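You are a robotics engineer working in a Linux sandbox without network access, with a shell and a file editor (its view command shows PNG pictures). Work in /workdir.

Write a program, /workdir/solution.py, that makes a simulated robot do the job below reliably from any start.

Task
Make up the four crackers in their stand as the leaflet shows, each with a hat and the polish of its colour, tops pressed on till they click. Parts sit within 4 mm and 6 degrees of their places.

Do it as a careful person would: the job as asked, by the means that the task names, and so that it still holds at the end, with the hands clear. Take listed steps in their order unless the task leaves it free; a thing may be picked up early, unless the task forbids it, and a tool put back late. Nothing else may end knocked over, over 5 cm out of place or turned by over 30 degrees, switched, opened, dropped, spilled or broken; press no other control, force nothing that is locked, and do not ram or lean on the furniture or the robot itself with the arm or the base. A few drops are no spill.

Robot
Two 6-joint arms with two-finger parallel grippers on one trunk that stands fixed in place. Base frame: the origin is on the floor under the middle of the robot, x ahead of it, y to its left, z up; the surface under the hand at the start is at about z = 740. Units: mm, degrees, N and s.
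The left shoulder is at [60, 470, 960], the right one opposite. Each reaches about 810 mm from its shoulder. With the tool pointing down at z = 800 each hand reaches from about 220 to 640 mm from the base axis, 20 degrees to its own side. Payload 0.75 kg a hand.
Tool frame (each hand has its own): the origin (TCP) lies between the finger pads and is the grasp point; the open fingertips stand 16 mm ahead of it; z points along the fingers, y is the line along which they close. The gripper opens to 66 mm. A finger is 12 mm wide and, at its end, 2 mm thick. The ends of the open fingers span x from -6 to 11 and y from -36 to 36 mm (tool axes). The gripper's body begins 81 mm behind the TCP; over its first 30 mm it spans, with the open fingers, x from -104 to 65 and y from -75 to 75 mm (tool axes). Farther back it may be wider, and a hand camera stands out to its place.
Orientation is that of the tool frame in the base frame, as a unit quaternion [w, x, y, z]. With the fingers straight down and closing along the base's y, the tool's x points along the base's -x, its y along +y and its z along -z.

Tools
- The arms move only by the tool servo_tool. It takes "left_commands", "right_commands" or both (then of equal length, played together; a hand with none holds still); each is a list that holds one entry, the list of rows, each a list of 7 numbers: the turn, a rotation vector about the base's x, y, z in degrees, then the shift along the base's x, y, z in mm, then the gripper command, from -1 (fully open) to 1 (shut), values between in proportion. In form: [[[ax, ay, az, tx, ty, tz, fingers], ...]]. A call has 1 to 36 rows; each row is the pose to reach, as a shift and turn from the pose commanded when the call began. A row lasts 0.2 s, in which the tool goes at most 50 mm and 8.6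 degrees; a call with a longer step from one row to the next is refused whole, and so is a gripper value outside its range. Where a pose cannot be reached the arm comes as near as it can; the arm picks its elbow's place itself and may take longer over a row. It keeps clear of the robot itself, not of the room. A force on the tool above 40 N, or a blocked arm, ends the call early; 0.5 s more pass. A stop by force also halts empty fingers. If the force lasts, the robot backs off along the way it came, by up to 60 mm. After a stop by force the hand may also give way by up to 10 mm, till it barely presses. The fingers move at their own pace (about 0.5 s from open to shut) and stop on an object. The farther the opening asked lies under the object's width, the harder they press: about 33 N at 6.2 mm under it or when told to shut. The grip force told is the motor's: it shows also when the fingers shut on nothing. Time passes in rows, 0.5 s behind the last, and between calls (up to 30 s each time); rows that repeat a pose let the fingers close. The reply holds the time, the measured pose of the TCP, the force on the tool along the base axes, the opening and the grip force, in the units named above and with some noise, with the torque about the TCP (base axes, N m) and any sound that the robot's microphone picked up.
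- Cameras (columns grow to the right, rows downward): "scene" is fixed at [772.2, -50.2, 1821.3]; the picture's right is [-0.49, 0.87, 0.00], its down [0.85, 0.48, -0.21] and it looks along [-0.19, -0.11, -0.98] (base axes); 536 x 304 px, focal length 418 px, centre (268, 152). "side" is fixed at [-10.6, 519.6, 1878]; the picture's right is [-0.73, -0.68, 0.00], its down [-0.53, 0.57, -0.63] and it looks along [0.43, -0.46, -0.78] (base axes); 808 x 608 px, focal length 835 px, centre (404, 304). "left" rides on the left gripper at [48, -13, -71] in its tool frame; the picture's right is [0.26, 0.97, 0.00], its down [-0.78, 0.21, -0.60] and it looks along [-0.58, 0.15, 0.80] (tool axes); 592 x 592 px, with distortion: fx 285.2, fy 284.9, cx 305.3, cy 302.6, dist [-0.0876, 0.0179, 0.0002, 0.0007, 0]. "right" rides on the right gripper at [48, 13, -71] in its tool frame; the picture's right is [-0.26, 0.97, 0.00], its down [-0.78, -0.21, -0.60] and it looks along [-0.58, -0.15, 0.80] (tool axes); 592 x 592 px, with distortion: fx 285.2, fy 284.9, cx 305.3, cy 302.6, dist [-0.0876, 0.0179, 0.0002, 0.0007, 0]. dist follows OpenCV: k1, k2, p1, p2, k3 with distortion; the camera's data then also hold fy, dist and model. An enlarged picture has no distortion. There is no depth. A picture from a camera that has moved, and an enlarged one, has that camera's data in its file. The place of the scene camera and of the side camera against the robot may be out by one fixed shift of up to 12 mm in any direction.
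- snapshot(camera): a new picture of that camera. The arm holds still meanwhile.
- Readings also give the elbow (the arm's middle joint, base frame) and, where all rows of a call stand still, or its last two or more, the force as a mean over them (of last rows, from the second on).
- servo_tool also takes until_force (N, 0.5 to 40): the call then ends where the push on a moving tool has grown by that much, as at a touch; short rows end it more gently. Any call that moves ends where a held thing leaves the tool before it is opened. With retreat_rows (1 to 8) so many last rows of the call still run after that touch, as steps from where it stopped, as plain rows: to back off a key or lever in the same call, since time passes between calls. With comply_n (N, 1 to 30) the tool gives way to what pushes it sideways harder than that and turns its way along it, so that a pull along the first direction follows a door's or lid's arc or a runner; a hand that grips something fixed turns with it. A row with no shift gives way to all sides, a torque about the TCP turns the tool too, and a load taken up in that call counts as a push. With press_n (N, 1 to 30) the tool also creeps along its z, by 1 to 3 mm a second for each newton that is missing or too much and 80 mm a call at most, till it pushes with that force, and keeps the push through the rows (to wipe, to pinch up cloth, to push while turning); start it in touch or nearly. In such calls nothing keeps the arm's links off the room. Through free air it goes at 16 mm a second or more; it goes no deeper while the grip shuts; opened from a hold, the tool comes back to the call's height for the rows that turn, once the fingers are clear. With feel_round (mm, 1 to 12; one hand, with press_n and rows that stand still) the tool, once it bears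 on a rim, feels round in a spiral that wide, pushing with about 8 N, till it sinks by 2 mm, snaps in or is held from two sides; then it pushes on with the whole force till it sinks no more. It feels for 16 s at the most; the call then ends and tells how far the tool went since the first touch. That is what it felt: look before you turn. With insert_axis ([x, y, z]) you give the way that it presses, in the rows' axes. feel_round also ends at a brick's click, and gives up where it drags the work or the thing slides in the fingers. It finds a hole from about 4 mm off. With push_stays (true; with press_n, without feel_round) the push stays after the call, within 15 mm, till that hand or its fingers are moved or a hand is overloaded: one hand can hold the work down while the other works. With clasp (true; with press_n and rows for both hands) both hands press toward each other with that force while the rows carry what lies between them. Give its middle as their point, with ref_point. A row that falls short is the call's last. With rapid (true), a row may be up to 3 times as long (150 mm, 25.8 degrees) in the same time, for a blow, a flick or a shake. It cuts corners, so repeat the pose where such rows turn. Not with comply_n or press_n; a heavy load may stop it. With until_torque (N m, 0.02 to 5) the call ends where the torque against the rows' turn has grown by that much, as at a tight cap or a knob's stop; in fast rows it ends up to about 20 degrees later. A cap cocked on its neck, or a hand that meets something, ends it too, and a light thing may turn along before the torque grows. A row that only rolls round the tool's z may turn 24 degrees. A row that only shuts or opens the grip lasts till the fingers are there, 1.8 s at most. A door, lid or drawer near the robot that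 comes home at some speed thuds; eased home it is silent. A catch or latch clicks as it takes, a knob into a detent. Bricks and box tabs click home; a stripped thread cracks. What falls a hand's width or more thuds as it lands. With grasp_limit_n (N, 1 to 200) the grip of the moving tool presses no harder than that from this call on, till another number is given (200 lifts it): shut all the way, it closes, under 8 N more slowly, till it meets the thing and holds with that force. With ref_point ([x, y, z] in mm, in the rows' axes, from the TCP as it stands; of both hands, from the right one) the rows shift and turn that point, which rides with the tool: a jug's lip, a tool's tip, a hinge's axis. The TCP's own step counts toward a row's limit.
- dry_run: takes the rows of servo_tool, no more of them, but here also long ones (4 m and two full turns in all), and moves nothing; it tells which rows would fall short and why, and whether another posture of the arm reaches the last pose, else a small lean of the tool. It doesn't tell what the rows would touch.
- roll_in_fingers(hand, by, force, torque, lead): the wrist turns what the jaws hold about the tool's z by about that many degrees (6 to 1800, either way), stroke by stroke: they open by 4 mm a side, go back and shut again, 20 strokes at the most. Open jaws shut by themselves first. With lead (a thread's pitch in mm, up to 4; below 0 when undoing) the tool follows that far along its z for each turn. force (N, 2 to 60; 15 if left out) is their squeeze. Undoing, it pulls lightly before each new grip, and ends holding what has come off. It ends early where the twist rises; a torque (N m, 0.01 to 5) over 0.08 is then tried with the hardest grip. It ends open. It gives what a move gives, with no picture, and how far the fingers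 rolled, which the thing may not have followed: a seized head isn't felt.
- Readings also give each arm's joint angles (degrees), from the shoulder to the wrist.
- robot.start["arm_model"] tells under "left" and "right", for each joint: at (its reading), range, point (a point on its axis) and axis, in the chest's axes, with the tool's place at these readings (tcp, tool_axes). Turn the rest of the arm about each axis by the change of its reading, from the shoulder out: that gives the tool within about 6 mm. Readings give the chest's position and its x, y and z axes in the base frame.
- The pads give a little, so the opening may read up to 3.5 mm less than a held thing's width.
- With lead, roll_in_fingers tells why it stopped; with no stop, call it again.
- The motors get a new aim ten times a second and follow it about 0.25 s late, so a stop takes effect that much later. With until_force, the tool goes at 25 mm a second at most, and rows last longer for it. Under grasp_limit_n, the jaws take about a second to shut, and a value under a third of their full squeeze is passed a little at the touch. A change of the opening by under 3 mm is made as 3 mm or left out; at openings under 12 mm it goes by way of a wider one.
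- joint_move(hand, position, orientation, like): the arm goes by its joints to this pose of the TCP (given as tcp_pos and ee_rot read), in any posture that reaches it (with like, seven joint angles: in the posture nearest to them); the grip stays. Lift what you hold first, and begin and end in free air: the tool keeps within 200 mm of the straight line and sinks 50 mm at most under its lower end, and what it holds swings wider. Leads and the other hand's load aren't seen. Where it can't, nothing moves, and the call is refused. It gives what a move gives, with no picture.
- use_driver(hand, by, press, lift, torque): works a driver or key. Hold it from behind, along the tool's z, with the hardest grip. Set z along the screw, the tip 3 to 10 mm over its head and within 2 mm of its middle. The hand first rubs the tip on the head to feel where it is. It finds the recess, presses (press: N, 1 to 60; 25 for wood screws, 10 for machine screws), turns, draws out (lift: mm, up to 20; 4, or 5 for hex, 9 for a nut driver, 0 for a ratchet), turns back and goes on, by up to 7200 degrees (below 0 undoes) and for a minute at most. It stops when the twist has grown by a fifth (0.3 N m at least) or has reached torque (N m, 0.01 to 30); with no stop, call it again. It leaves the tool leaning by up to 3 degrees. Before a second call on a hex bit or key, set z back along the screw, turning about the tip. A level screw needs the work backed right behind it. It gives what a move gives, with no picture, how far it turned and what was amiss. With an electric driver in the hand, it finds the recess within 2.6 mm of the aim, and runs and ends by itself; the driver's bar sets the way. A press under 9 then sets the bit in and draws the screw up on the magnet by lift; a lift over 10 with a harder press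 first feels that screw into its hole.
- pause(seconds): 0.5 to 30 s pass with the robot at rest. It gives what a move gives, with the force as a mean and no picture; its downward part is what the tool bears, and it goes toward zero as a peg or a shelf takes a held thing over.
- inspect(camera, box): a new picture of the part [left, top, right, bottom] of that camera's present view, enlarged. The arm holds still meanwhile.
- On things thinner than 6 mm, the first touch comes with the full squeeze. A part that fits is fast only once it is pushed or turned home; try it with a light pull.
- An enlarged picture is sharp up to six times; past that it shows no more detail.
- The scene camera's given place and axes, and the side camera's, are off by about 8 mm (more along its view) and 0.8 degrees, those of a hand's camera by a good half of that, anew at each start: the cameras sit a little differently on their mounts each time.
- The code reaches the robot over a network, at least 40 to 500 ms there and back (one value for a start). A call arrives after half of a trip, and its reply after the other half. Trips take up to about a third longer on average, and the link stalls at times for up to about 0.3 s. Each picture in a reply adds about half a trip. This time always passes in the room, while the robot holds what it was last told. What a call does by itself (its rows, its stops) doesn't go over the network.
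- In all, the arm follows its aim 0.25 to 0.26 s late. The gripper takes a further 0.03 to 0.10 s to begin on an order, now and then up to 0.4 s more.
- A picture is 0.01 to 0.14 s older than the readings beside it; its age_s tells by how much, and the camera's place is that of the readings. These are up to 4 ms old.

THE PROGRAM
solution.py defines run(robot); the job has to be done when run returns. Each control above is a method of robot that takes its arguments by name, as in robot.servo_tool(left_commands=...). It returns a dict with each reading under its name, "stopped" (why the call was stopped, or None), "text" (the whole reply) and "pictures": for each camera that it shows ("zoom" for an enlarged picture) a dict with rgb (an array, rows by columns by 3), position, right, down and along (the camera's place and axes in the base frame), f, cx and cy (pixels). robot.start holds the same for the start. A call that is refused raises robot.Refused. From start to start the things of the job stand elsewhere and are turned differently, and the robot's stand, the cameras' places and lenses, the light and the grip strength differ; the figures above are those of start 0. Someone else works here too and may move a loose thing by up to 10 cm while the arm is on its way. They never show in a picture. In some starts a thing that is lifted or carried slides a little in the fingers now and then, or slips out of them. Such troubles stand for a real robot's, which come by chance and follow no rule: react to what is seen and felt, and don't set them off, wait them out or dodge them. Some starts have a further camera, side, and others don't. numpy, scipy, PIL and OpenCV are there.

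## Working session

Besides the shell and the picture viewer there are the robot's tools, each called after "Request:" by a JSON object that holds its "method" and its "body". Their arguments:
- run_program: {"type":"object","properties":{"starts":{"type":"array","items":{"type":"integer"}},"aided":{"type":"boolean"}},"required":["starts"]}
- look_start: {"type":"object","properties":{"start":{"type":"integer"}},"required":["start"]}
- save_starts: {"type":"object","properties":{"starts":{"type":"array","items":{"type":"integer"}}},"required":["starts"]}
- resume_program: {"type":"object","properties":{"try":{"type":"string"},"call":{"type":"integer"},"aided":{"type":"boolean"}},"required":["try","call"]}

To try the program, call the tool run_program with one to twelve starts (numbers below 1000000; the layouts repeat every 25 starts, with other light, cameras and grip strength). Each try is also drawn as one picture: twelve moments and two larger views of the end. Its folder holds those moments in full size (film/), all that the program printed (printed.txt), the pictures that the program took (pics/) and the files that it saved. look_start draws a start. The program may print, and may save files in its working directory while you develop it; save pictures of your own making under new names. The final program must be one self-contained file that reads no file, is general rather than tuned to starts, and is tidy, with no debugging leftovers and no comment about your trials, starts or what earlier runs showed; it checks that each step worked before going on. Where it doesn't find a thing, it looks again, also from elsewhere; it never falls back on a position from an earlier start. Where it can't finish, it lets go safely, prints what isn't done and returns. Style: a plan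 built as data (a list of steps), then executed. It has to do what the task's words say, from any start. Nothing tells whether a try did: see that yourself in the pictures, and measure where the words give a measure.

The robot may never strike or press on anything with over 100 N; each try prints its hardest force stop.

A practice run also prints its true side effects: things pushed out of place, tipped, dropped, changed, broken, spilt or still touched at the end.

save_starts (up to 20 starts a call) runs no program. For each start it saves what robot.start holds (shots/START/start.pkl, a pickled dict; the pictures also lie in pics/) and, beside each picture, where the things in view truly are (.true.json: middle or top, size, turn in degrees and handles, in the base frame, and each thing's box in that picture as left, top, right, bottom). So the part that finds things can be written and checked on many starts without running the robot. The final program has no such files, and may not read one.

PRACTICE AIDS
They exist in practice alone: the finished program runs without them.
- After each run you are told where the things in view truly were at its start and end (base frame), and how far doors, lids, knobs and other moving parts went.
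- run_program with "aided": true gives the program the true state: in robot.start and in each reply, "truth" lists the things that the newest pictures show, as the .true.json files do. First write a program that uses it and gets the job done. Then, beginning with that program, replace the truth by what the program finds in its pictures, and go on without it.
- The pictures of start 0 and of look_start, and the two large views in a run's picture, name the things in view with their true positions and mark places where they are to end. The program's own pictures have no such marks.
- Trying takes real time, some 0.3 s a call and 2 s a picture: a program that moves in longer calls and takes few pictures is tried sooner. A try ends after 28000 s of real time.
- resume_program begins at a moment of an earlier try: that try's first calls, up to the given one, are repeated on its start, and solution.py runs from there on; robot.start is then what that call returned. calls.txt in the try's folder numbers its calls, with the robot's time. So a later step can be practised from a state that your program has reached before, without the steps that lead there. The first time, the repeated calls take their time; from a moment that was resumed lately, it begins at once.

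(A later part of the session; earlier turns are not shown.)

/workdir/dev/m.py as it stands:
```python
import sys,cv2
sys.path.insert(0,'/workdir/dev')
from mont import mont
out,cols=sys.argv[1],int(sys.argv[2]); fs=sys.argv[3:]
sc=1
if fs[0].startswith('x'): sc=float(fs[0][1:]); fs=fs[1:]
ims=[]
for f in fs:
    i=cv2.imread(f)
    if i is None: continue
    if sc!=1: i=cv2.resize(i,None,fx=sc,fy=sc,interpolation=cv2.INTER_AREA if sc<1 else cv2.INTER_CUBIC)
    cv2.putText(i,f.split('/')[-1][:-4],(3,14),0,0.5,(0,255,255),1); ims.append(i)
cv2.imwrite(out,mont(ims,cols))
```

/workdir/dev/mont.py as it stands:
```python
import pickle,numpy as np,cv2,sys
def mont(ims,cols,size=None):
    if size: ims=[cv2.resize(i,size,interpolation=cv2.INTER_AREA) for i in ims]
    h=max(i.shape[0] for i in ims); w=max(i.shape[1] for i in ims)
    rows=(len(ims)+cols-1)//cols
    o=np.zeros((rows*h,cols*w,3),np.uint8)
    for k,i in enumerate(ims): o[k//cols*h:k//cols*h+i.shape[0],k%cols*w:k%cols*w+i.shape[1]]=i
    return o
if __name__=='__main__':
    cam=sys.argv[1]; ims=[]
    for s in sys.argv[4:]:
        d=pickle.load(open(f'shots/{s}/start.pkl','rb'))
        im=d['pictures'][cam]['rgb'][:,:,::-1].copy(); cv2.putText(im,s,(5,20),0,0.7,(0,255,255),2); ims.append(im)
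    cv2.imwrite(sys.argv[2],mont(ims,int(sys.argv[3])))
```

```bash
cd /workdir; cat src/g_crackers.py src/h_job.py
```

```text
# --------------------------------------------------------------------------------- the crackers

SEATED_SPREAD = np.array([1.3, 1.3, 0.4, 0.5, 0.5, 0.1])  # how far a part in its place may be from that place


class Crackers:
    """Which parts are in their places, where the others belong, and which to move next."""

    AWKWARD = 14.0  # a way that costs more than this is worth clearing

    def __init__(self, world):
        self.world, self.fitted, self.clicked = world, {}, set()

    def loose(self):
        return [thing for thing in self.world.around(*self.fitted.values()) if thing.kind in PARTS]

    def covered(self):
        """The fitted parts that a later one hides from above."""
        return [part for colour in COLOURS for part in self.hosts(colour)[1:-1]]

    def undone(self):
        missing = [f"the {name} cracker has no {kind}" for colour, name in COLOURS.items() for kind in PARTS
                   if (kind, colour) not in self.fitted]
        return missing + [f"the {name} top has not clicked" for colour, name in COLOURS.items() if colour not in self.clicked]

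    def host(self, kind, colour):
        return self.fitted.get((HANDLING[kind].host, colour), self.world.stand)

    def hosts(self, colour):
        return [self.world.stand] + [self.fitted[kind, colour] for kind in PARTS if (kind, colour) in self.fitted]

    def seat(self, kind, colour):
        host = self.host(kind, colour)
        floor = SOCKETS[colour] if host is self.world.stand else -HANDLING[host.kind].seat * Z
        return host.pose @ Pose(p=floor + HANDLING[kind].seat * Z)

    def settle(self, colour):
        """Believes this cracker's fitted parts to be in their places, give or take their play."""
        for part in self.hosts(colour)[1:]:
            self.world.put(part, self.seat(part.kind, colour), SEATED_SPREAD)

    def review(self):
        """A fitted part that has turned up elsewhere is loose again; one that hasn't is in its place."""
        if self.world.stand in self.world.known:
            for (kind, colour), part in list(self.fitted.items()):
                if part in self.world.known and length(part.pose.p - self.seat(kind, colour).p) > 40:
                    del self.fitted[kind, colour]
                    self.clicked.discard(colour)
            for colour in COLOURS:
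                self.settle(colour)

    def to_come(self, kind):
        """The parts that may stand in the sockets by the time that it is this kind's turn."""
        return [Thing(earlier, colour, self.seat(earlier, colour))
                for earlier in PARTS[:PARTS.index(kind) + 1] for colour in COLOURS]

    def colour_of(self, thing):
        if thing.colour in COLOURS:
            return thing.colour
        return min(COLOURS, key=lambda colour: length(self.seat(thing.kind, colour).p - thing.middle))

    def goal(self, thing, colour, around):
        how = HANDLING[thing.kind]
        return Station(self.seat(thing.kind, colour).shifted(how.drop * Z), around, self.hosts(colour),
                       how.hover - how.seat - how.drop)

    def source(self, thing, around):
        """The station of a loose part, which may be stuck on its way into a cracker."""
        for colour in COLOURS:
            if length((thing.pose.p - self.seat(thing.kind, colour).p)[:2]) < 15:
                return replace(self.goal(thing, colour, around), pose=thing.pose)
        return Station(thing.pose, around)

    def walled_in(self, thing):
        """Whether the crackers, as they grow, would make this part much harder to get at."""
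        fixed = [other for other in self.world.known if other.kind not in PARTS]
        poses, costs, _ = grasps(thing.kind)

        def cost(around):
            return min((Station(thing.pose, around).rate(arm, thing, poses)[0] + costs).min() for arm in self.world.arms)

        return distance(self.world.stand, thing.middle) < 200 and cost(fixed + self.to_come(thing.kind)) > cost(fixed) + 3

    def way_in(self, thing, colour, without=None):
        around = self.world.around(thing, without)
        return Planner(self.world.arms, thing, self.source(thing, around), self.goal(thing, colour, around)).first_carry()

    def way_aside(self, thing, without=None):
        around = self.world.around(thing, without)
        goal = self.goal(thing, self.colour_of(thing), [other for other in around if other.kind not in PARTS])
        planner = Planner(self.world.arms, thing, self.source(thing, around), goal)
        return planner.first_carry([thing, *self.to_come(thing.kind)], direct=False)

    def cleared(self, thing, way):
        """The first carry of a part's way or, where loose parts block that way, one that moves such a part aside."""
        best = way(None)
        if best.cost > self.AWKWARD:
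            ends = np.array([thing.middle, best.station.pose.p])
            near = sorted((other for other in self.loose() if other is not thing), key=lambda other: distance(other, ends).min())
            for other in [other for other in near if distance(other, ends).min() < 150][:5]:
                eased = min(way(other).cost, 100) + Planner.RELAY
                if eased < best.cost:
                    aside = self.way_aside(other)
                    best = min(best, replace(aside, cost=eased + aside.cost), key=lambda carry: carry.cost)
        if not np.isfinite(best.cost):
            raise Trouble(f"{thing} is out of reach")
        return best

    def next_to_fit(self, kind, colour):
        """The next carry toward fitting a part."""
        parts = [thing for thing in self.loose() if thing.kind == kind and thing.colour in (colour, PINK)]
        if not parts:
            raise Trouble(f"no such {kind} is to be seen")
        if len(parts) > 1:
            parts.sort(key=lambda thing: self.way_in(thing, colour).cost)
        return self.cleared(parts[0], lambda without: self.way_in(parts[0], colour, without))

    def next_to_free(self):
        """The next carry toward leaving no part where the crackers would wall it in, or None."""
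        for thing in self.loose():
            if self.walled_in(thing):
                return self.cleared(thing, lambda without: self.way_aside(thing, without))
        return None


# ------------------------------------------------------------------------------------- the job

# Where the hands go to look the table over: bearing from the shoulder (inward), reach, height, roll and lean.
LOOKOUTS = ((40, 330, 1040, 0, 0), (70, 380, 1020, -35, 12), (40, 500, 1020, 30, -12), (5, 400, 1030, -20, 10))


def backed(tool, by):
    return tool.shifted(-by * tool.axis)


class Hands:
    """What the arms do with one part. Each action looks whether it has worked, and raises Trouble if it hasn't."""

    def __init__(self, world, crackers):
        self.world, self.crackers = world, crackers
        self.way_back = {}  # for an arm that is among the things, the pose to which it can go straight back

    def park(self, *arms):
        for arm in arms:
            if np.abs(arm.angles - arm.parked).max() > 8:
                arm.follow(route(arm, arm.parked, self.world.known))

    def travel(self, arm, pose):
        self.park(*[other for other in self.world.arms if other is not arm])
        arm.follow(route(arm, arm.angles_for(pose), self.world.known))

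    def go_back(self, arm):
        arm.move(self.way_back.pop(arm))

    def watch(self, arm, *things):
        """Takes a look, in which these things have to be about where they are believed."""
        if arm.held and not arm.holding:
            raise Trouble(f"{arm.held} has slipped out of the fingers")
        matches = self.world.look(arm, [thing for thing in things if thing is not arm.held])
        for thing in things:
            if matches.get(thing, 1) < MISSING:
                self.world.forget(thing)
                raise Trouble(f"{thing} is not where it was")

    def grasp(self, arm, thing, pick):
        how, hold, lead = HANDLING[thing.kind], thing.pose.inv @ pick, np.zeros(3)
        arm.grip = wide_enough(thing.kind)
        self.travel(arm, backed(pick, BACK_OFF))
        self.way_back[arm] = arm.pose
        self.world.loosen(thing, resting_spread(thing, 1.5))
        self.watch(arm, thing)
        for _ in range(3):
            arm.move(backed(thing.pose @ hold, 28))
            self.watch(arm, thing)
            arm.move((thing.pose @ hold).shifted(lead))
            self.watch(arm, thing)
            miss = arm.pose(BITE) - (thing.pose @ hold)(BITE)
            if length(miss) < 3.8:
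                break
            lead = np.clip(lead - 0.6 * miss, -4, 4)
        arm.set_grip(0, how.squeeze)
        if not how.width - 12 < arm.opening < how.width + 4:
            raise Trouble(f"the fingers closed to {arm.opening:.0f} mm on {thing}")
        arm.held, arm.grasp = thing, arm.pose.inv @ thing.pose
        self.world.forget(thing)

    def take(self, carry):
        self.grasp(carry.arm, carry.thing, carry.pick)
        self.way_back[carry.arm] = carry.arm.pose.shifted(carry.rise * Z)
        self.go_back(carry.arm)
        self.watch(carry.arm)

    def let_go(self, arm, pose, spread):
        thing, arm.held = arm.held, None
        self.world.put(thing, pose, spread)
        self.way_back[arm] = backed(arm.pose, BACK_OFF)
        arm.set_grip(wide_enough(thing.kind))
        self.go_back(arm)

    def placing(self, arm, stations):
        """The pose, spin included, at which the arm can best put what it holds at one of the stations."""
        ratings = [station.rate(arm, arm.held, arm.grasp[None]) for station in stations]
        costs, tools = min(ratings, key=lambda rating: rating[0][0], default=([np.inf], None))
        if not np.isfinite(costs[0]):
            raise Trouble(f"{arm.held} lies so in the fingers that it cannot be put there")
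        return tools[0] @ arm.grasp

    def set_down(self, arm, place):
        thing = arm.held
        self.travel(arm, place.shifted(LIFT * Z) @ arm.grasp.inv)
        self.way_back[arm] = arm.pose
        self.watch(arm)
        arm.move(place.shifted(14 * Z) @ arm.grasp.inv)
        self.watch(arm)
        arm.move(place.shifted(-1.5 * Z) @ arm.grasp.inv, 8)
        self.let_go(arm, place, resting_spread(thing.at(place), 3))
        self.watch(arm, thing)

    def put_aside(self, arm):
        """Sets the held part down anywhere: standing if it can be, else lying, else as it is held."""
        thing, ways, place = arm.held, resting_ways(arm.held), None
        around = self.world.known + (self.crackers.to_come("top") if self.world.stand in self.world.known else [])
        as_held = on_table(thing, hand_pose(0 * Z, -40 * arm.side, 25).R @ arm.grasp.R)
        for count, resting in ((12, ways[:1]), (6, ways[1::4]), (12, [as_held])):
            with suppress(Trouble):
                place = place or self.placing(arm, free_places(self.world.arms, thing, around, count, resting))
        if place is None:
            raise Trouble(f"there is no place to set {thing} down")
        self.set_down(arm, place)

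    def aim(self, arm, mouth):
        """Steers the held part's end over a mouth by the light joints, then lowers it in by the shoulder alone."""
        end = arm.grasp.p
        for tolerance in (0.5, 0.6, 0.7, 0.8, 1.0, 1.3, np.inf):
            slopes, way = levers(arm.angles + arm.errors[:6], end), mouth - arm.pose(end)
            aside = (way - slopes[1] * min(way[2], 0) / slopes[1, 2])[:2]
            if length(aside) < tolerance:
                break
            ease = np.array([0.1, 0, 0, 1, 1, 0])
            change = ease * np.linalg.lstsq((slopes[:, :2] * ease[:, None]).T, aside, rcond=None)[0]
            arm.step(change * (length(slopes * change[:, None]) > 0.25))
        arm.step(np.eye(6)[1] * (way[2] - 7) / slopes[1, 2])

    def holding_at(self, arm, point):
        """The tool's pose with the held part upright and its lower end at a point."""
        turned = arm.pose.R @ arm.grasp.R
        return Pose(swing(turned[:, 2], Z) @ turned, point) @ arm.grasp.inv

    def watch_seat(self, arm, colour, *things):
        """Takes a look at the held part and at its cracker, which may have been pushed. Gives the part's seat."""
        self.world.loosen(self.world.stand, resting_spread(self.world.stand, 1) * [1, 1, 0, 0, 0, 1])
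        self.crackers.settle(colour)
        self.watch(arm, arm.held, *things)
        return self.crackers.seat(arm.held.kind, colour).p

    def enter(self, arm, colour, farther):
        """Tries to put the held part's end into its host, aiming so many millimetres farther from the camera.

        Gives the part's seat if it is in, else None.
        """
        thing, how, crackers = arm.held, HANDLING[arm.held.kind], self.crackers
        host, depth = crackers.host(thing.kind, colour), how.mouth - how.seat
        if abs(arm.grasp.inv(BITE)[2] - how.bites[0]) > 20:
            raise Trouble(f"{thing} has slid too far in the fingers")
        place = self.placing(arm, [crackers.goal(thing, colour, self.world.known)])
        self.travel(arm, place.shifted((how.hover - how.seat - how.drop) * Z) @ arm.grasp.inv)
        self.way_back[arm] = arm.pose
        seat = self.watch_seat(arm, colour, *[host] * (host is self.world.stand))
        arm.move(self.holding_at(arm, seat + (depth + 11) * Z), 8)
        seat = self.watch_seat(arm, colour, host)
        self.aim(arm, seat + depth * Z + farther * unit((seat - arm.camera().p) * [1, 1, 0]))
        for radius in (2, None):
            self.watch_seat(arm, colour)
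            if arm.pose(arm.grasp.p)[2] < seat[2] + depth - 4.5:
                return seat
            if radius:
                arm.wiggle(arm.grasp.p, radius, 2)
        self.way_back[arm] = arm.pose.shifted((how.hover - how.mouth) * Z)
        self.go_back(arm)
        self.watch_seat(arm, colour)
        return None

    def lower(self, arm, colour, seat):
        """Lowers the held part in its host, as far as it goes with the fingers clear of the host."""
        thing, host = arm.held, self.crackers.host(arm.held.kind, colour)
        skin = np.vstack([finger_skin(opening) for opening in np.linspace(arm.opening, wide_enough(thing.kind), 4)])
        drop = next((height for height in range(20) if not HANDLING[thing.kind].drop
                     or distance(host, self.holding_at(arm, seat + height * Z)(skin)).min() > 3), 20)
        for radius in (0, 0, 1.5, 2):
            arm.move(self.holding_at(arm, seat + drop * Z), 8)
            if radius:
                arm.wiggle(arm.grasp.p, radius, 0)
            self.watch_seat(arm, colour)
            left = arm.pose(arm.grasp.p)[2] - seat[2]
            if left < drop + 3.5:
                return
            if thing.kind == "hat" and left < 25:  # wedged by the fingers; let go without load, it slides home
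                return arm.move(self.holding_at(arm, seat + (left + 2) * Z), 8)
        raise Trouble(f"{thing} sticks on its way in")

    def press(self, arm):
        """Presses the held top down, harder and harder, till it clicks or slides in the fingers."""
        angles, start, aside, squeeze = arm.angles, arm.pose(BITE), np.zeros(3), HANDLING["top"].squeeze
        for push in np.arange(2.0, 32, 2):
            moved = arm.pose(BITE) - start
            if arm.clicked or moved[2] < -12:
                break
            aside -= 0.3 * moved * [1, 1, 0]
            arm.bear(angles, aside - push * Z, min(squeeze + push, 32))
        arm.bear(arm.angles, np.zeros(3), squeeze)

    def leave(self, arm, colour):
        """Lets go of a part in its place, and looks whether it sits there."""
        thing, crackers = arm.held, self.crackers
        seat, crackers.fitted[thing.kind, colour] = crackers.seat(thing.kind, colour), thing
        if thing.kind == "top" and arm.clicked:
            crackers.clicked.add(colour)
        self.let_go(arm, seat, SEATED_SPREAD)
        crackers.settle(colour)
        height = self.world.height_of(arm, thing)
        if height == 0 or colour in crackers.clicked:
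            return
        if height is None:
            raise Trouble(f"{thing} does not show in its place")
        del crackers.fitted[thing.kind, colour]
        self.world.put(thing, seat.shifted(height * Z), 2 * SEATED_SPREAD)
        raise Trouble(f"{thing} sits {height:.0f} mm too high")

    def insert(self, arm, colour):
        thing, arm.clicked = arm.held, False
        seats = (self.enter(arm, colour, farther) for farther in (0, 0, 1.5, -1.5))
        seat = next((seat for seat in seats if seat is not None), None)
        if seat is None:
            raise Trouble(f"{thing} does not go into its place")
        try:
            self.lower(arm, colour, seat)
            if thing.kind == "top":
                self.press(arm)
        except Trouble:
            if arm.holding and not arm.clicked:  # else it may well be in its place
                raise
        self.leave(arm, colour)

    def withdraw(self, arm):
        """Takes the hand out from among the things, holding on only to what it carries."""
        arm.rest()
        if arm.grip == 0 and not (arm.held and arm.holding):
            arm.held = None
            arm.set_grip(min(arm.opening + 18, WIDE_OPEN))
        if arm in self.way_back:
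            self.go_back(arm)


class Job:
    """The actions that the plan is made of."""

    TRIES = 8

    def __init__(self, robot):
        self.world, self.errors, self.upset = World(robot), (Trouble, robot.Refused), False
        self.crackers = Crackers(self.world)
        self.hands = Hands(self.world, self.crackers)
        self.asides = itertools.cycle((0, -15, 12))  # each look around is from other places than the last

    def attempt(self, step):
        """Carries out a step, recovering from trouble and trying again. Tells whether it got done."""
        for _ in range(self.TRIES):
            try:
                if self.upset:
                    self.recover()
                getattr(self, step.action)(*step.part)
                return True
            except self.errors as trouble:
                print(f"{step}: {trouble}")
                self.upset = True
        return False

    def recover(self):
        """After trouble: gets the hands clear and empty, and finds out where things are now."""
        for arm in self.world.arms:
            self.hands.withdraw(arm)
        self.survey()
        for arm in self.world.arms:
            if arm.held:
                self.hands.put_aside(arm)
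        self.look_around()
        self.upset = False

    def survey(self):
        self.hands.park(*self.world.arms)
        self.world.survey(self.crackers.covered())
        self.crackers.review()

    def look_around(self, everywhere=False):
        """Looks the table over with the hands' cameras: from everywhere, or till nothing is lost."""
        aside = next(self.asides)
        for arm, (inward, reach, height, roll, lean) in itertools.product(self.world.arms, LOOKOUTS):
            if everywhere or self.world.lost:
                azimuth = -arm.side * (inward + aside)
                pose = hand_pose((arm.shoulder + reach * heading(azimuth)) * [1, 1, 0] + height * Z, azimuth, 0)
                self.hands.travel(arm, pose @ Pose(about(X, lean) @ about(Z, roll)))
                self.world.look(arm, seeking=True)
                self.crackers.review()

    def carry_out(self, carry, colour=None):
        self.hands.take(carry)
        if carry.station.hosts:
            self.hands.insert(carry.arm, colour)
        else:
            self.hands.set_down(carry.arm, self.hands.placing(carry.arm, [carry.station]))

    def find(self):
        """Finds the things. The views from all sides also show how the arms differ from their readings."""
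        self.survey()
        self.look_around(everywhere=True)
        if self.world.lost:
            raise Trouble(f"{self.world.lost[0]} is not to be seen")

    def free(self):
        """Sets aside the parts that would be out of reach behind the crackers."""
        for _ in self.world.things:
            carry = self.crackers.next_to_free()
            if carry is None:
                return
            self.carry_out(carry)

    def fit(self, kind, colour):
        """Puts a part in its place, and before it any earlier one of its cracker that has come out."""
        for _ in range(10):
            missing = [due for due in PARTS[:PARTS.index(kind) + 1] if (due, colour) not in self.crackers.fitted]
            if not missing:
                return
            if self.world.stand in self.world.lost:
                raise Trouble("the stand is not to be seen")
            self.carry_out(self.crackers.next_to_fit(missing[0], colour), colour)
        raise Trouble(f"the {kind} gets no nearer to its place")

    def click(self, kind, colour):
        """Presses a top again that has not clicked."""
        self.fit(kind, colour)
        if colour not in self.crackers.clicked:
            top = self.crackers.fitted[kind, colour]
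            carry = self.crackers.way_in(top, colour)
            if not carry.station.hosts or not np.isfinite(carry.cost):
                raise Trouble(f"{top} is out of reach")
            self.hands.grasp(carry.arm, top, carry.pick)
            carry.arm.clicked = False
            with suppress(Trouble):
                self.hands.press(carry.arm)
            self.hands.leave(carry.arm, colour)
        if colour not in self.crackers.clicked:
            raise Trouble("no click was heard")

    def finish(self):
        self.hands.park(*self.world.arms)


@dataclass(frozen=True)
class Step:
    """An action of the Job, and the part (kind, colour) that it is for."""

    action: str
    part: tuple = ()

    def __str__(self):
        return self.action + (f" the {self.part[0]} of the {COLOURS[self.part[1]]} cracker" if self.part else "")


def make_plan(job):
    """The leaflet's steps. In each, the socket that is hardest to reach comes first."""
    order = sorted(COLOURS, key=lambda colour: -min(length(job.crackers.seat("base", colour).p - arm.shoulder)
                                                   for arm in job.world.arms))
    return [Step("free"),
            *[Step("fit", (kind, colour)) for kind in PARTS for colour in order],
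            Step("survey"),
            *[Step("click", ("top", colour)) for colour in order]]


def run(robot):
    job, held_up = Job(robot), set()
    job.attempt(Step("find"))
    if all(thing.kind in PARTS for thing in job.world.lost):
        for step in make_plan(job):
            cracker = step.part[1:]
            if not (step.action == "fit" and cracker in held_up) and not job.attempt(step):
                held_up.add(cracker)
    job.attempt(Step("finish"))
    for lack in job.crackers.undone():
        print(f"Not done: {lack}.")
```

```bash
cd /workdir; cat dev/x_dbg.py dev/x_drop.py dev/ov.sh dev/build.sh dev/sub.py dev/replay.py dev/find3.py dev/verd.py
```

```text
# ---- development layer (never part of the final program)
import pickle, time, traceback, os
np.set_printoptions(precision=1, suppress=True, linewidth=200)
T0 = time.time(); N = dict(call=0, look=0); LOG = open('log.txt', 'w')
def log(*a):
    print(f"[{N['call']}]", *a, file=LOG, flush=True)
def say(*a):
    log(*a); print(f"[{N['call']}]", *a, flush=True)
class Spy:
    def __init__(s, r): s.r = r; s.start = r.start; s.Refused = r.Refused; s.last = None
    def __getattr__(s, name):
        f = getattr(s.r, name)
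        def g(**k):
            rep = f(**k); N['call'] += 1; s.last = rep
            odd = {x: rep[x] for x in rep if x not in s.start and 'mean' not in x and 'joints allow' not in x}
            if rep.get('stopped') or (odd and name == 'servo_tool'): log('   !!', name, rep.get('stopped'), odd, [l for l in rep['text'].split('\n') if not l.startswith(('clock','left','right','chest'))])
            if name in ('snapshot',): s.pic = rep['pictures']
            return rep
        return g
def _overlay(view, cam, things, im, col, others=()):
    for t in things:
        o = Outline(view, cam, t, [x for x in list(things) + list(others) if x is not t], spacing=4)
        if len(o):
            for u in o.drawn(view, cam, t.pose)[0] + .5:
                if 0 <= u[0] < im.shape[1] and 0 <= u[1] < im.shape[0]: im[int(u[1]), int(u[0])] = col
    return im
def _short(t): return (COLOURS.get(t.colour, '')[:2] + t.kind[0]) if t.kind in PARTS else t.kind
_look = World.look
def look(self, arm, focus=(), seeking=False):
    before = arm.pose; rel = [arm.pose.inv(t.pose.p) for t in focus]; g0 = arm.grasp; t0 = time.process_time()
    state = pickle.dumps(dict(errors=[a.errors for a in self.arms], cov=self.covariance, things=[(t.kind, t.colour, t.pose.R, t.pose.p, t in self.known) for t in self.things],
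                              arm=arm.name, mount=(arm.mount.R, arm.mount.p), told=(arm.told_mount.R, arm.told_mount.p), opening=arm.opening, focus=[self.things.index(t) for t in focus],
                              held=arm.held and (self.things.index(arm.held), arm.grasp.R, arm.grasp.p), looked=arm.looked_from))
    v = _look(self, arm, focus, seeking)
    t1 = time.process_time(); N['look'] += 1
    view = View.of(arm.robot.pic[arm.name]); im = view.image.astype(np.uint8)[:, :, ::-1].copy()
    pickle.dump((state, arm.robot.pic[arm.name]), open(f"L{N['call']:04d}.pkl", 'wb'))
    r = arm.riders(); near = [t for t in self.known if arm.camera().inv(t.middle)[2] > 0]
    _overlay(view, arm.camera(), near, im, (0, 255, 255), r); _overlay(view, arm.camera(), r[1:], im, (255, 255, 0), near + r[:1])
    cv2.imwrite(f"L{N['call']:04d}.jpg", im, [1, 92])
    s = f"   look {arm.name[0]} {t1 - t0:.1f}s jump {before.twist_to(arm.pose)[:3]} " + ' '.join(f"{_short(t)}:{q*100:.0f}" for t, q in v.items() if t in focus or t is arm.held or q < .3)
    for t, a in zip(focus, rel): s += f" | {_short(t)} moved {arm.pose.inv(t.pose.p) - a} at {t.pose.p} ax {t.pose.axis[:2] * 57.3}"
    if arm.held: s += f" | grasp d {g0.twist_to(arm.grasp)} end {arm.pose(arm.grasp.p)}"
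    log(s); return v
World.look = look
_move = Arm.move
def move(self, pose, pace=12.0):
    d = self.pose.twist_to(pose); _move(self, pose, pace); log(f"   move {self.name[0]} by {d[:3]} miss {pose.twist_to(self.pose)[:3]} F {self.force} op {self.opening}")
Arm.move = move
_step = Arm.step
def step(self, change):
    if self.grasp is None: return _step(self, change)
    a, e = self.angles, self.pose(self.grasp.p); want = self.pose_at(a + change)(self.grasp.p); _step(self, change)
    log(f"   step {np.array2string(change, precision=2)} by {want - e} miss {self.pose(self.grasp.p) - want} dq miss {np.array2string(self.angles - a - change, precision=2)} F {self.force}")
Arm.step = step
_grip = Arm.set_grip
def set_grip(self, opening, force=200):
    _grip(self, opening, force); log(f"   grip {opening} {force} -> {self.opening} ff {self.robot.last[self.name + '_finger_force']}")
Arm.set_grip = set_grip
_bear = Arm.bear
def bear(self, angles, force, squeeze):
    _bear(self, angles, force, squeeze); log(f"   bear {force} sq {squeeze} moved {self.pose_at(angles).twist_to(self.pose)} F {self.force} open {self.opening} {'CLICK' if self.clicked else ''}")
Arm.bear = bear
_route = route
def route(arm, goal, things):
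    t0 = time.process_time(); p = _route(arm, goal, things); log(f"   route {arm.name[0]} {time.process_time() - t0:.1f}s", *[q.round() for q in p]); return p
def _wrap(name, text, cls=Hands):
    f = getattr(cls, name)
    def g(self, *a, **k):
        if name == 'take': save_state(JOB)
        log(f"{name} {text(*a)} t={time.time() - T0:.0f}"); return f(self, *a, **k)
    setattr(cls, name, g)
_ws = Hands.watch_seat
def watch_seat(self, arm, colour, *things):
    seat = _ws(self, arm, colour, *things); d = arm.pose(arm.grasp.p) - seat; s = unit((seat - arm.camera().p) * [1, 1, 0]); how = HANDLING[arm.held.kind]
    log(f"   off {arm.held.kind} along {d @ s:.1f} across {d @ np.cross(Z, s):.1f} over mouth {d[2] - how.mouth + how.seat:.1f} tilt {angle_between((arm.pose @ arm.grasp).axis, Z):.1f}"); return seat
Hands.watch_seat = watch_seat
_wig = Arm.wiggle
def wiggle(self, point, radius, down):
    a = self.pose(point); _wig(self, point, radius, down); log(f"   wiggle moved {self.pose(point) - a} F {self.force}")
Arm.wiggle = wiggle
_ho = World.height_of
def height_of(self, arm, thing):
    h = _ho(self, arm, thing); log(f"seated {thing} {h}"); return h
World.height_of = height_of
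def _carry(c):
    g = c.pick.inv @ c.thing.pose; b = g.inv(BITE)
    return f"{c.thing} {c.thing.middle} {c.arm.name} tilt {angle_between(g.axis, -Z):.0f} bite {b[2]:.0f}{' shallow' if length(b[:2]) > 1 else ''}{' flip' if g.axis[0] > 0.01 else ''} cost {c.cost:.1f} to {c.station.pose.p}"
_wrap('take', _carry)
_wrap('set_down', lambda a, place: f"{place.p} {place.axis}")
_wrap('enter', lambda a, col, far: f"{a.held} {COLOURS[col]} {far}")
_wrap('recover', lambda: "", Job)
_survey = World.survey
def survey(self, fitted):
    t0 = time.process_time(); _survey(self, fitted); log(f"survey {time.process_time() - t0:.0f}s lost", [str(t) for t in self.lost])
World.survey = survey
ARM_KEYS = 'errors more_sag more_play aim grip looked_from pictures angles'.split()
def save_state(job):
    w = job.world; P = lambda p: (p.R, p.p)
    pickle.dump(dict(start=job.first, arms=[{k: getattr(a, k) for k in ARM_KEYS} | dict(told=P(a.told_mount)) for a in w.arms], cov=w.covariance, scene=w.scene.errors,
                     things=[P(t.pose) for t in w.things], known=[w.things.index(t) for t in w.known], clicked=job.crackers.clicked, fitted={k: w.things.index(t) for k, t in job.crackers.fitted.items()}), open(f"S{N['call']:04d}.pkl", 'wb'))
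RESUME = None
_init = Job.__init__
def init(self, robot):
    global JOB; JOB = self
    st = RESUME and pickle.load(open(RESUME, 'rb'))
    if st: robot.start = st['start']; N['call'] = int(RESUME[-8:-4])
    _init(self, robot); self.first = robot.start
    if st:
        w = self.world; rep = robot.pause(seconds=0.5); w.covariance, w.scene.errors = st['cov'], st['scene']
        for a, d in zip(w.arms, st['arms']):
            a.told_mount = Pose(*d.pop('told')); a.__dict__.update(d); a.read(rep)
        for t, p in zip(w.things, st['things']): t.pose = Pose(*p)
        w.known = [w.things[i] for i in st['known']]; self.crackers.fitted.update({k: w.things[i] for k, i in st['fitted'].items()})
        self.find = lambda: None; self.crackers.clicked = st['clicked']
        if any(k[0] == 'base' for k in st['fitted']): self.free = lambda: None
Job.__init__ = init
_print = print
def print(*a, **k):
    if k: return _print(*a, **k)
    log('TROUBLE', *a); _print(f"[{N['call']}]", *a, flush=True)
def report(world):
    for t in world.known: log(f"   {t} {t.middle} ax {t.pose.axis[:2] * 57.3}")
    for a in world.arms: log('  ', a.name, 'errors', a.errors, 'mountq', a.mount_quality, 'more', a.more_sag * 10, a.more_play * 10)
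_run = run
def run(robot):
    try: _run(Spy(robot))
    finally: log('END', f't={time.time() - T0:.0f}'); report(JOB.world)

# ---- forced drops, to test the recovery
DROPS = {'base': 2, 'hat': 2, 'polish': 2, 'top': 9}
_travel = Hands.travel
def travel(self, arm, pose):
    if arm.held:
        DROPS[arm.held.kind] -= 1
        if DROPS[arm.held.kind] == 0:
            self.park(*[o for o in self.world.arms if o is not arm])
            path = route(arm, arm.angles_for(pose), self.world.known); pts = [arm.angles, *path]
            k = int(np.argmax([np.abs(b - a).max() for a, b in zip(pts, pts[1:])]))
            arm.follow(path[:k] + [pts[k] + 0.35 * (pts[k + 1] - pts[k])]); say('DROP', arm.held, arm.pose(arm.grasp.p))
            arm.set_grip(60); arm.set_grip(0, 12); raise Trouble('dropped on purpose')
    _travel(self, arm, pose)
Hands.travel = travel
#!/bin/bash
# overview of runs: troubles, wiggles, re-entries
for r in "$@"; do echo "== $r: takes $(grep -c '\] take' $r/log.txt) enters $(grep -c '\] enter' $r/log.txt) wiggles $(grep -c 'wiggle' $r/log.txt) clicks $(grep CLICK $r/log.txt | awk '{print $1}' | tr -d '[]' | awk 'NR==1||$1>p+8{n++}{p=$1}END{print n}') $(grep '\] END' $r/log.txt)"
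grep -E "^\[[0-9]+\] (TROUBLE|survey.*lost \['|seated.* (None|[1-9]))" $r/log.txt | cut -c1-150; done
#!/bin/bash
# dev/build.sh [extra files]: src/*.py (+ extras) -> solution.py
cd /workdir; cat src/*.py "$@" > solution.py; python -m py_compile solution.py
def sub(p,*pairs):
    p='/workdir/'+p; s=open(p).read()
    for a,b in pairs:
        assert s.count(a)==1,(p,a,s.count(a)); s=s.replace(a,b)
    open(p,'w').write(s)
exec(open('/workdir/dev/lib.py').read())
def load_look(path, startno=0):
    state,pic=pickle.load(open(path,'rb')); st=pickle.loads(state)
    class R:
        start=start(startno%40)
        def snapshot(self,camera): return {'pictures':{camera:pic}}
    w=World(R())
    for a,e in zip(w.arms,st['errors']): a.errors=e
    arm=[a for a in w.arms if a.name==st['arm']][0]
    arm.mount,arm.told_mount,arm.opening,arm.looked_from=Pose(*st['mount']),Pose(*st['told']),st['opening'],st['looked']
    w.covariance=st['cov']
    for t,(k,c,R_,p,kn) in zip(w.things,st['things']):
        t.pose=Pose(R_,p)
        if kn: w.known.append(t)
    if st['held']: arm.held,arm.grasp=w.things[st['held'][0]],Pose(*st['held'][1:])
    view=View.of(pic); reading=view.pose@arm.told_mount.inv
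    arm.angles=joint_angles(reading.shifted(-arm.shoulder))
    arm.reading,arm.pictures=reading,1000
    return w,arm,view,[w.things[i] for i in st['focus']]
# find3.py run... : rebuild the first top view of a run and run find on it
exec(open('/workdir/dev/lib.py').read())
def topview(run,first=0):
    fs=sorted(glob.glob(f'runs/{run}/pics/*_zoom.png')); no=[int(os.path.basename(f).split('_')[0]) for f in fs]
    groups=np.split(np.arange(len(fs)),np.flatnonzero(np.diff(no)>4)+1)
    return stitched([loadpng(fs[i]) for i in groups[first]],NEAR_CORNER,FAR_CORNER,1.3)
if __name__=='__main__':
    v=topview(sys.argv[1],int(sys.argv[2]) if len(sys.argv)>2 else 0); T=allthings(); f=find(v,v.pose,T,[])
    K=[t.at(p) for t,p in f.items()]
    print('lost',[str(t) for t in T if t not in f])
    cv2.imwrite('/tmp/a.png',overlay(v,v.pose,K,1.2))
exec(open('/workdir/dev/replay.py').read())
fit_mount=lambda v,m,o:(m,1)
for run in sys.argv[1:]:
    no=int(run.split('start')[1]); acc={}
    for f in sorted(glob.glob(f'runs/{run}/L*.pkl'))[:8]:
        w,arm,view,focus=load_look(f,no)
        for t,m in w.look(arm).items(): acc.setdefault(w.things.index(t),[]).append(int(m*100))
    print(run,'unseen',[str(w.things[i]) for i in range(1,18) if i not in acc],'low',{str(w.things[i]):m for i,m in acc.items() if min(m)<38},'n',sum(map(len,acc.values())),flush=True)
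```

```bash
cd /workdir; cat dev/lib.py; dev/ov.sh runs/027_start104 | head -50; cat dev/find4.py; ls runs/027_start104 | head -8
```

```text
import glob,json,pickle,sys,time,os
for f in sorted(glob.glob('/workdir/src/*.py')): exec(compile(open(f).read(),f,'exec'))
sys.path.insert(0,'/workdir/dev'); from mont import mont
np.set_printoptions(precision=2,suppress=True,linewidth=200)
CN={v:k for k,v in COLOURS.items()}
def loadpng(png):
    p=json.load(open(png[:-4]+'.json')); p['rgb']=cv2.imread(png)[:,:,::-1].copy(); return View.of(p)
def start(s): return pickle.load(open(f'/workdir/shots/{s}/start.pkl','rb'))
def mk(t):
    w=t['name'].split(); kind=w[-1]; c=CN.get(w[0],PINK if kind=='hat' else WOOD); H=SHAPES[kind].high[2]
    R=swing(Z,heading(t['yaw'])) if t['tilt']>45 else turn([0,0,t['yaw']]) if kind=='stand' else np.eye(3)
    return Thing(kind,c,Pose(R,np.array(t['centre'])-R[:,2]*H/2))
def truth(s):
    th={}
    for f in glob.glob(f'/workdir/shots/{s%25}/pics/*.true.json'):
        for t in json.load(open(f))['things']: th[(t['name'],tuple(t['centre']))]=t
    return [mk(th[k]) for k in sorted(th)]
def overlay(view,cam,things,sc=1,im=None,col=(0,255,255),others=()):
    if im is None:
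        im=view.image.astype(np.uint8)[:,:,::-1].copy()
        if sc!=1: im=cv2.resize(im,None,fx=sc,fy=sc,interpolation=cv2.INTER_CUBIC)
    for t in things:
        o=Outline(view,cam,t,[x for x in list(things)+list(others) if x is not t],spacing=2.5/sc)
        if len(o):
            for u in (o.drawn(view,cam,t.pose)[0]+.5)*sc:
                if 0<=u[0]<im.shape[1] and 0<=u[1]<im.shape[0]: im[int(u[1]),int(u[0])]=col
    return im
def readpose(r,h): q=r[h+'_ee_rot']; return Pose(Rotation.from_quat([*q[1:],q[0]]).as_matrix(),r[h+'_tcp_pos'])
def allthings():
    return [Thing('leaflet',CREAM,Pose()),Thing('stand',WOOD,Pose())]+[Thing(k,PINK if k=='hat' else c,Pose()) for k in PARTS for c in COLOURS]
class FakeRobot:
    def __init__(s,n): s.start=start(n)
def layout(s):
    ex=pickle.load(open('/workdir/dev/extra0.pkl','rb'))|pickle.load(open('/workdir/dev/extra13.pkl','rb')); ex[17,'leaflet']=(np.eye(3),np.array([750,-60,740.]))
    return truth(s)+[Thing('top',BLUE,Pose(*ex[s%25,'top'])),Thing('leaflet',CREAM,Pose(*ex[s%25,'leaflet']))]
== runs/027_start104: takes 34 enters 15 wiggles 2 clicks 3 [2091] END t=4749
[9] survey 19s lost ['green base']
[26] TROUBLE find: green base is not to be seen
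[38] survey 2s lost ['green base']
[63] survey 2s lost ['green base']
[80] TROUBLE find: green base is not to be seen
[92] survey 3s lost ['green base']
[117] survey 3s lost ['green base']
[134] TROUBLE find: green base is not to be seen
[146] survey 2s lost ['green base']
[171] survey 2s lost ['green base']
[188] TROUBLE find: green base is not to be seen
[200] survey 3s lost ['green base']
[225] survey 2s lost ['green base']
[242] TROUBLE find: green base is not to be seen
[254] survey 2s lost ['green base']
[279] survey 3s lost ['green base']
[296] TROUBLE find: green base is not to be seen
[308] survey 2s lost ['green base']
[333] survey 2s lost ['green base']
[350] TROUBLE find: green base is not to be seen
[362] survey 3s lost ['green base']
[387] survey 3s lost ['green base']
[404] TROUBLE find: green base is not to be seen
[416] survey 3s lost ['green base']
[463] TROUBLE fit the base of the red cracker: dropped on purpose
[476] survey 4s lost ['green base', 'gold polish']
[495] TROUBLE fit the base of the red cracker: red base is not where it was
[508] survey 4s lost ['green base', 'gold polish']
[527] TROUBLE fit the base of the red cracker: red base is not where it was
[540] survey 4s lost ['red base', 'green base', 'gold polish']
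[559] TROUBLE fit the base of the red cracker: red base is not where it was
[572] survey 4s lost ['green base', 'gold polish']
[591] TROUBLE fit the base of the red cracker: red base is not where it was
[604] survey 4s lost ['green base', 'gold polish']
[623] TROUBLE fit the base of the red cracker: red base is not where it was
[636] survey 4s lost ['green base', 'gold polish']
[655] TROUBLE fit the base of the red cracker: red base is not where it was
[668] survey 4s lost ['green base', 'gold polish']
[687] TROUBLE fit the base of the red cracker: red base is not where it was
[700] survey 4s lost ['red base', 'green base', 'gold polish']
[717] TROUBLE fit the base of the green cracker: no such base is to be seen
[729] survey 4s lost ['green base', 'gold polish']
[746] TROUBLE fit the base of the green cracker: no such base is to be seen
[758] survey 3s lost ['green base', 'gold polish']
[775] TROUBLE fit the base of the green cracker: no such base is to be seen
[787] survey 3s lost ['green base', 'gold polish']
[804] TROUBLE fit the base of the green cracker: no such base is to be seen
[816] survey 3s lost ['green base', 'gold polish']
[833] TROUBLE fit the base of the green cracker: no such base is to be seen
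__name__='x'
exec(open('/workdir/dev/find3.py').read())
_s=sightings; ALL=[]
def sightings(view,camera,thing,known):
    fits=list(_s(view,camera,thing,known)); ALL.extend(fits); return fits
for run in sys.argv[1:]:
    ALL.clear(); L=layout(int(run.split('start')[1])); v=topview(run); T=allthings(); t0=time.time(); f=find(v,v.pose,T,[])
    K=[t.at(p) for t,p in f.items()]
    shift=np.median([min((k.middle-t.middle for t in L if (t.kind,t.colour)==(k.kind,k.colour)),key=length) for k in K],0)
    def right(k): return any((t.kind,t.colour)==(k.kind,k.colour) and length(k.middle-shift-t.middle)<(16 if k.kind!='leaflet' else 90) and angle_between(k.pose.axis,t.pose.axis)<15 for t in L)
    s=f"{run} {time.time()-t0:.0f}s lost {[str(t) for t in T if t not in f]} wrong {[str(k) for k in K if not right(k)]}"
    for kind in ('leaflet','stand',*PARTS):
        g=[sc for x,sc in ALL if x.kind==kind and any(x.pose is k.pose for k in K) and right(x)]; b=[(sc,any(overlap(x,k) for k in K if k.kind!=kind)) for x,sc in ALL if x.kind==kind and not right(x)]
        s+=f" | {kind[:3]} {min(g or [0]):.1f} bad {max([x for x,o in b if not o] or [0]):.1f}/{max([x for x,o in b if o] or [0]):.1f}"
    print(s,flush=True)
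L0011.jpg
L0011.pkl
L0013.jpg
L0013.pkl
L0015.jpg
L0015.pkl
L0017.jpg
L0017.pkl
```

```bash
cd /workdir; ls runs/027_start104/L04[7-9]*.jpg runs/027_start104/L05[0-2]*.jpg; python dev/m.py /tmp/a.png 3 x0.75 $(ls runs/027_start104/L04[7-9]*.jpg | tail -9)
```

```text
runs/027_start104/L0478.jpg
runs/027_start104/L0480.jpg
runs/027_start104/L0482.jpg
runs/027_start104/L0484.jpg
runs/027_start104/L0487.jpg
runs/027_start104/L0489.jpg
runs/027_start104/L0491.jpg
runs/027_start104/L0493.jpg
runs/027_start104/L0495.jpg
runs/027_start104/L0510.jpg
runs/027_start104/L0512.jpg
runs/027_start104/L0514.jpg
runs/027_start104/L0516.jpg
runs/027_start104/L0519.jpg
runs/027_start104/L0521.jpg
runs/027_start104/L0523.jpg
runs/027_start104/L0525.jpg
runs/027_start104/L0527.jpg
```

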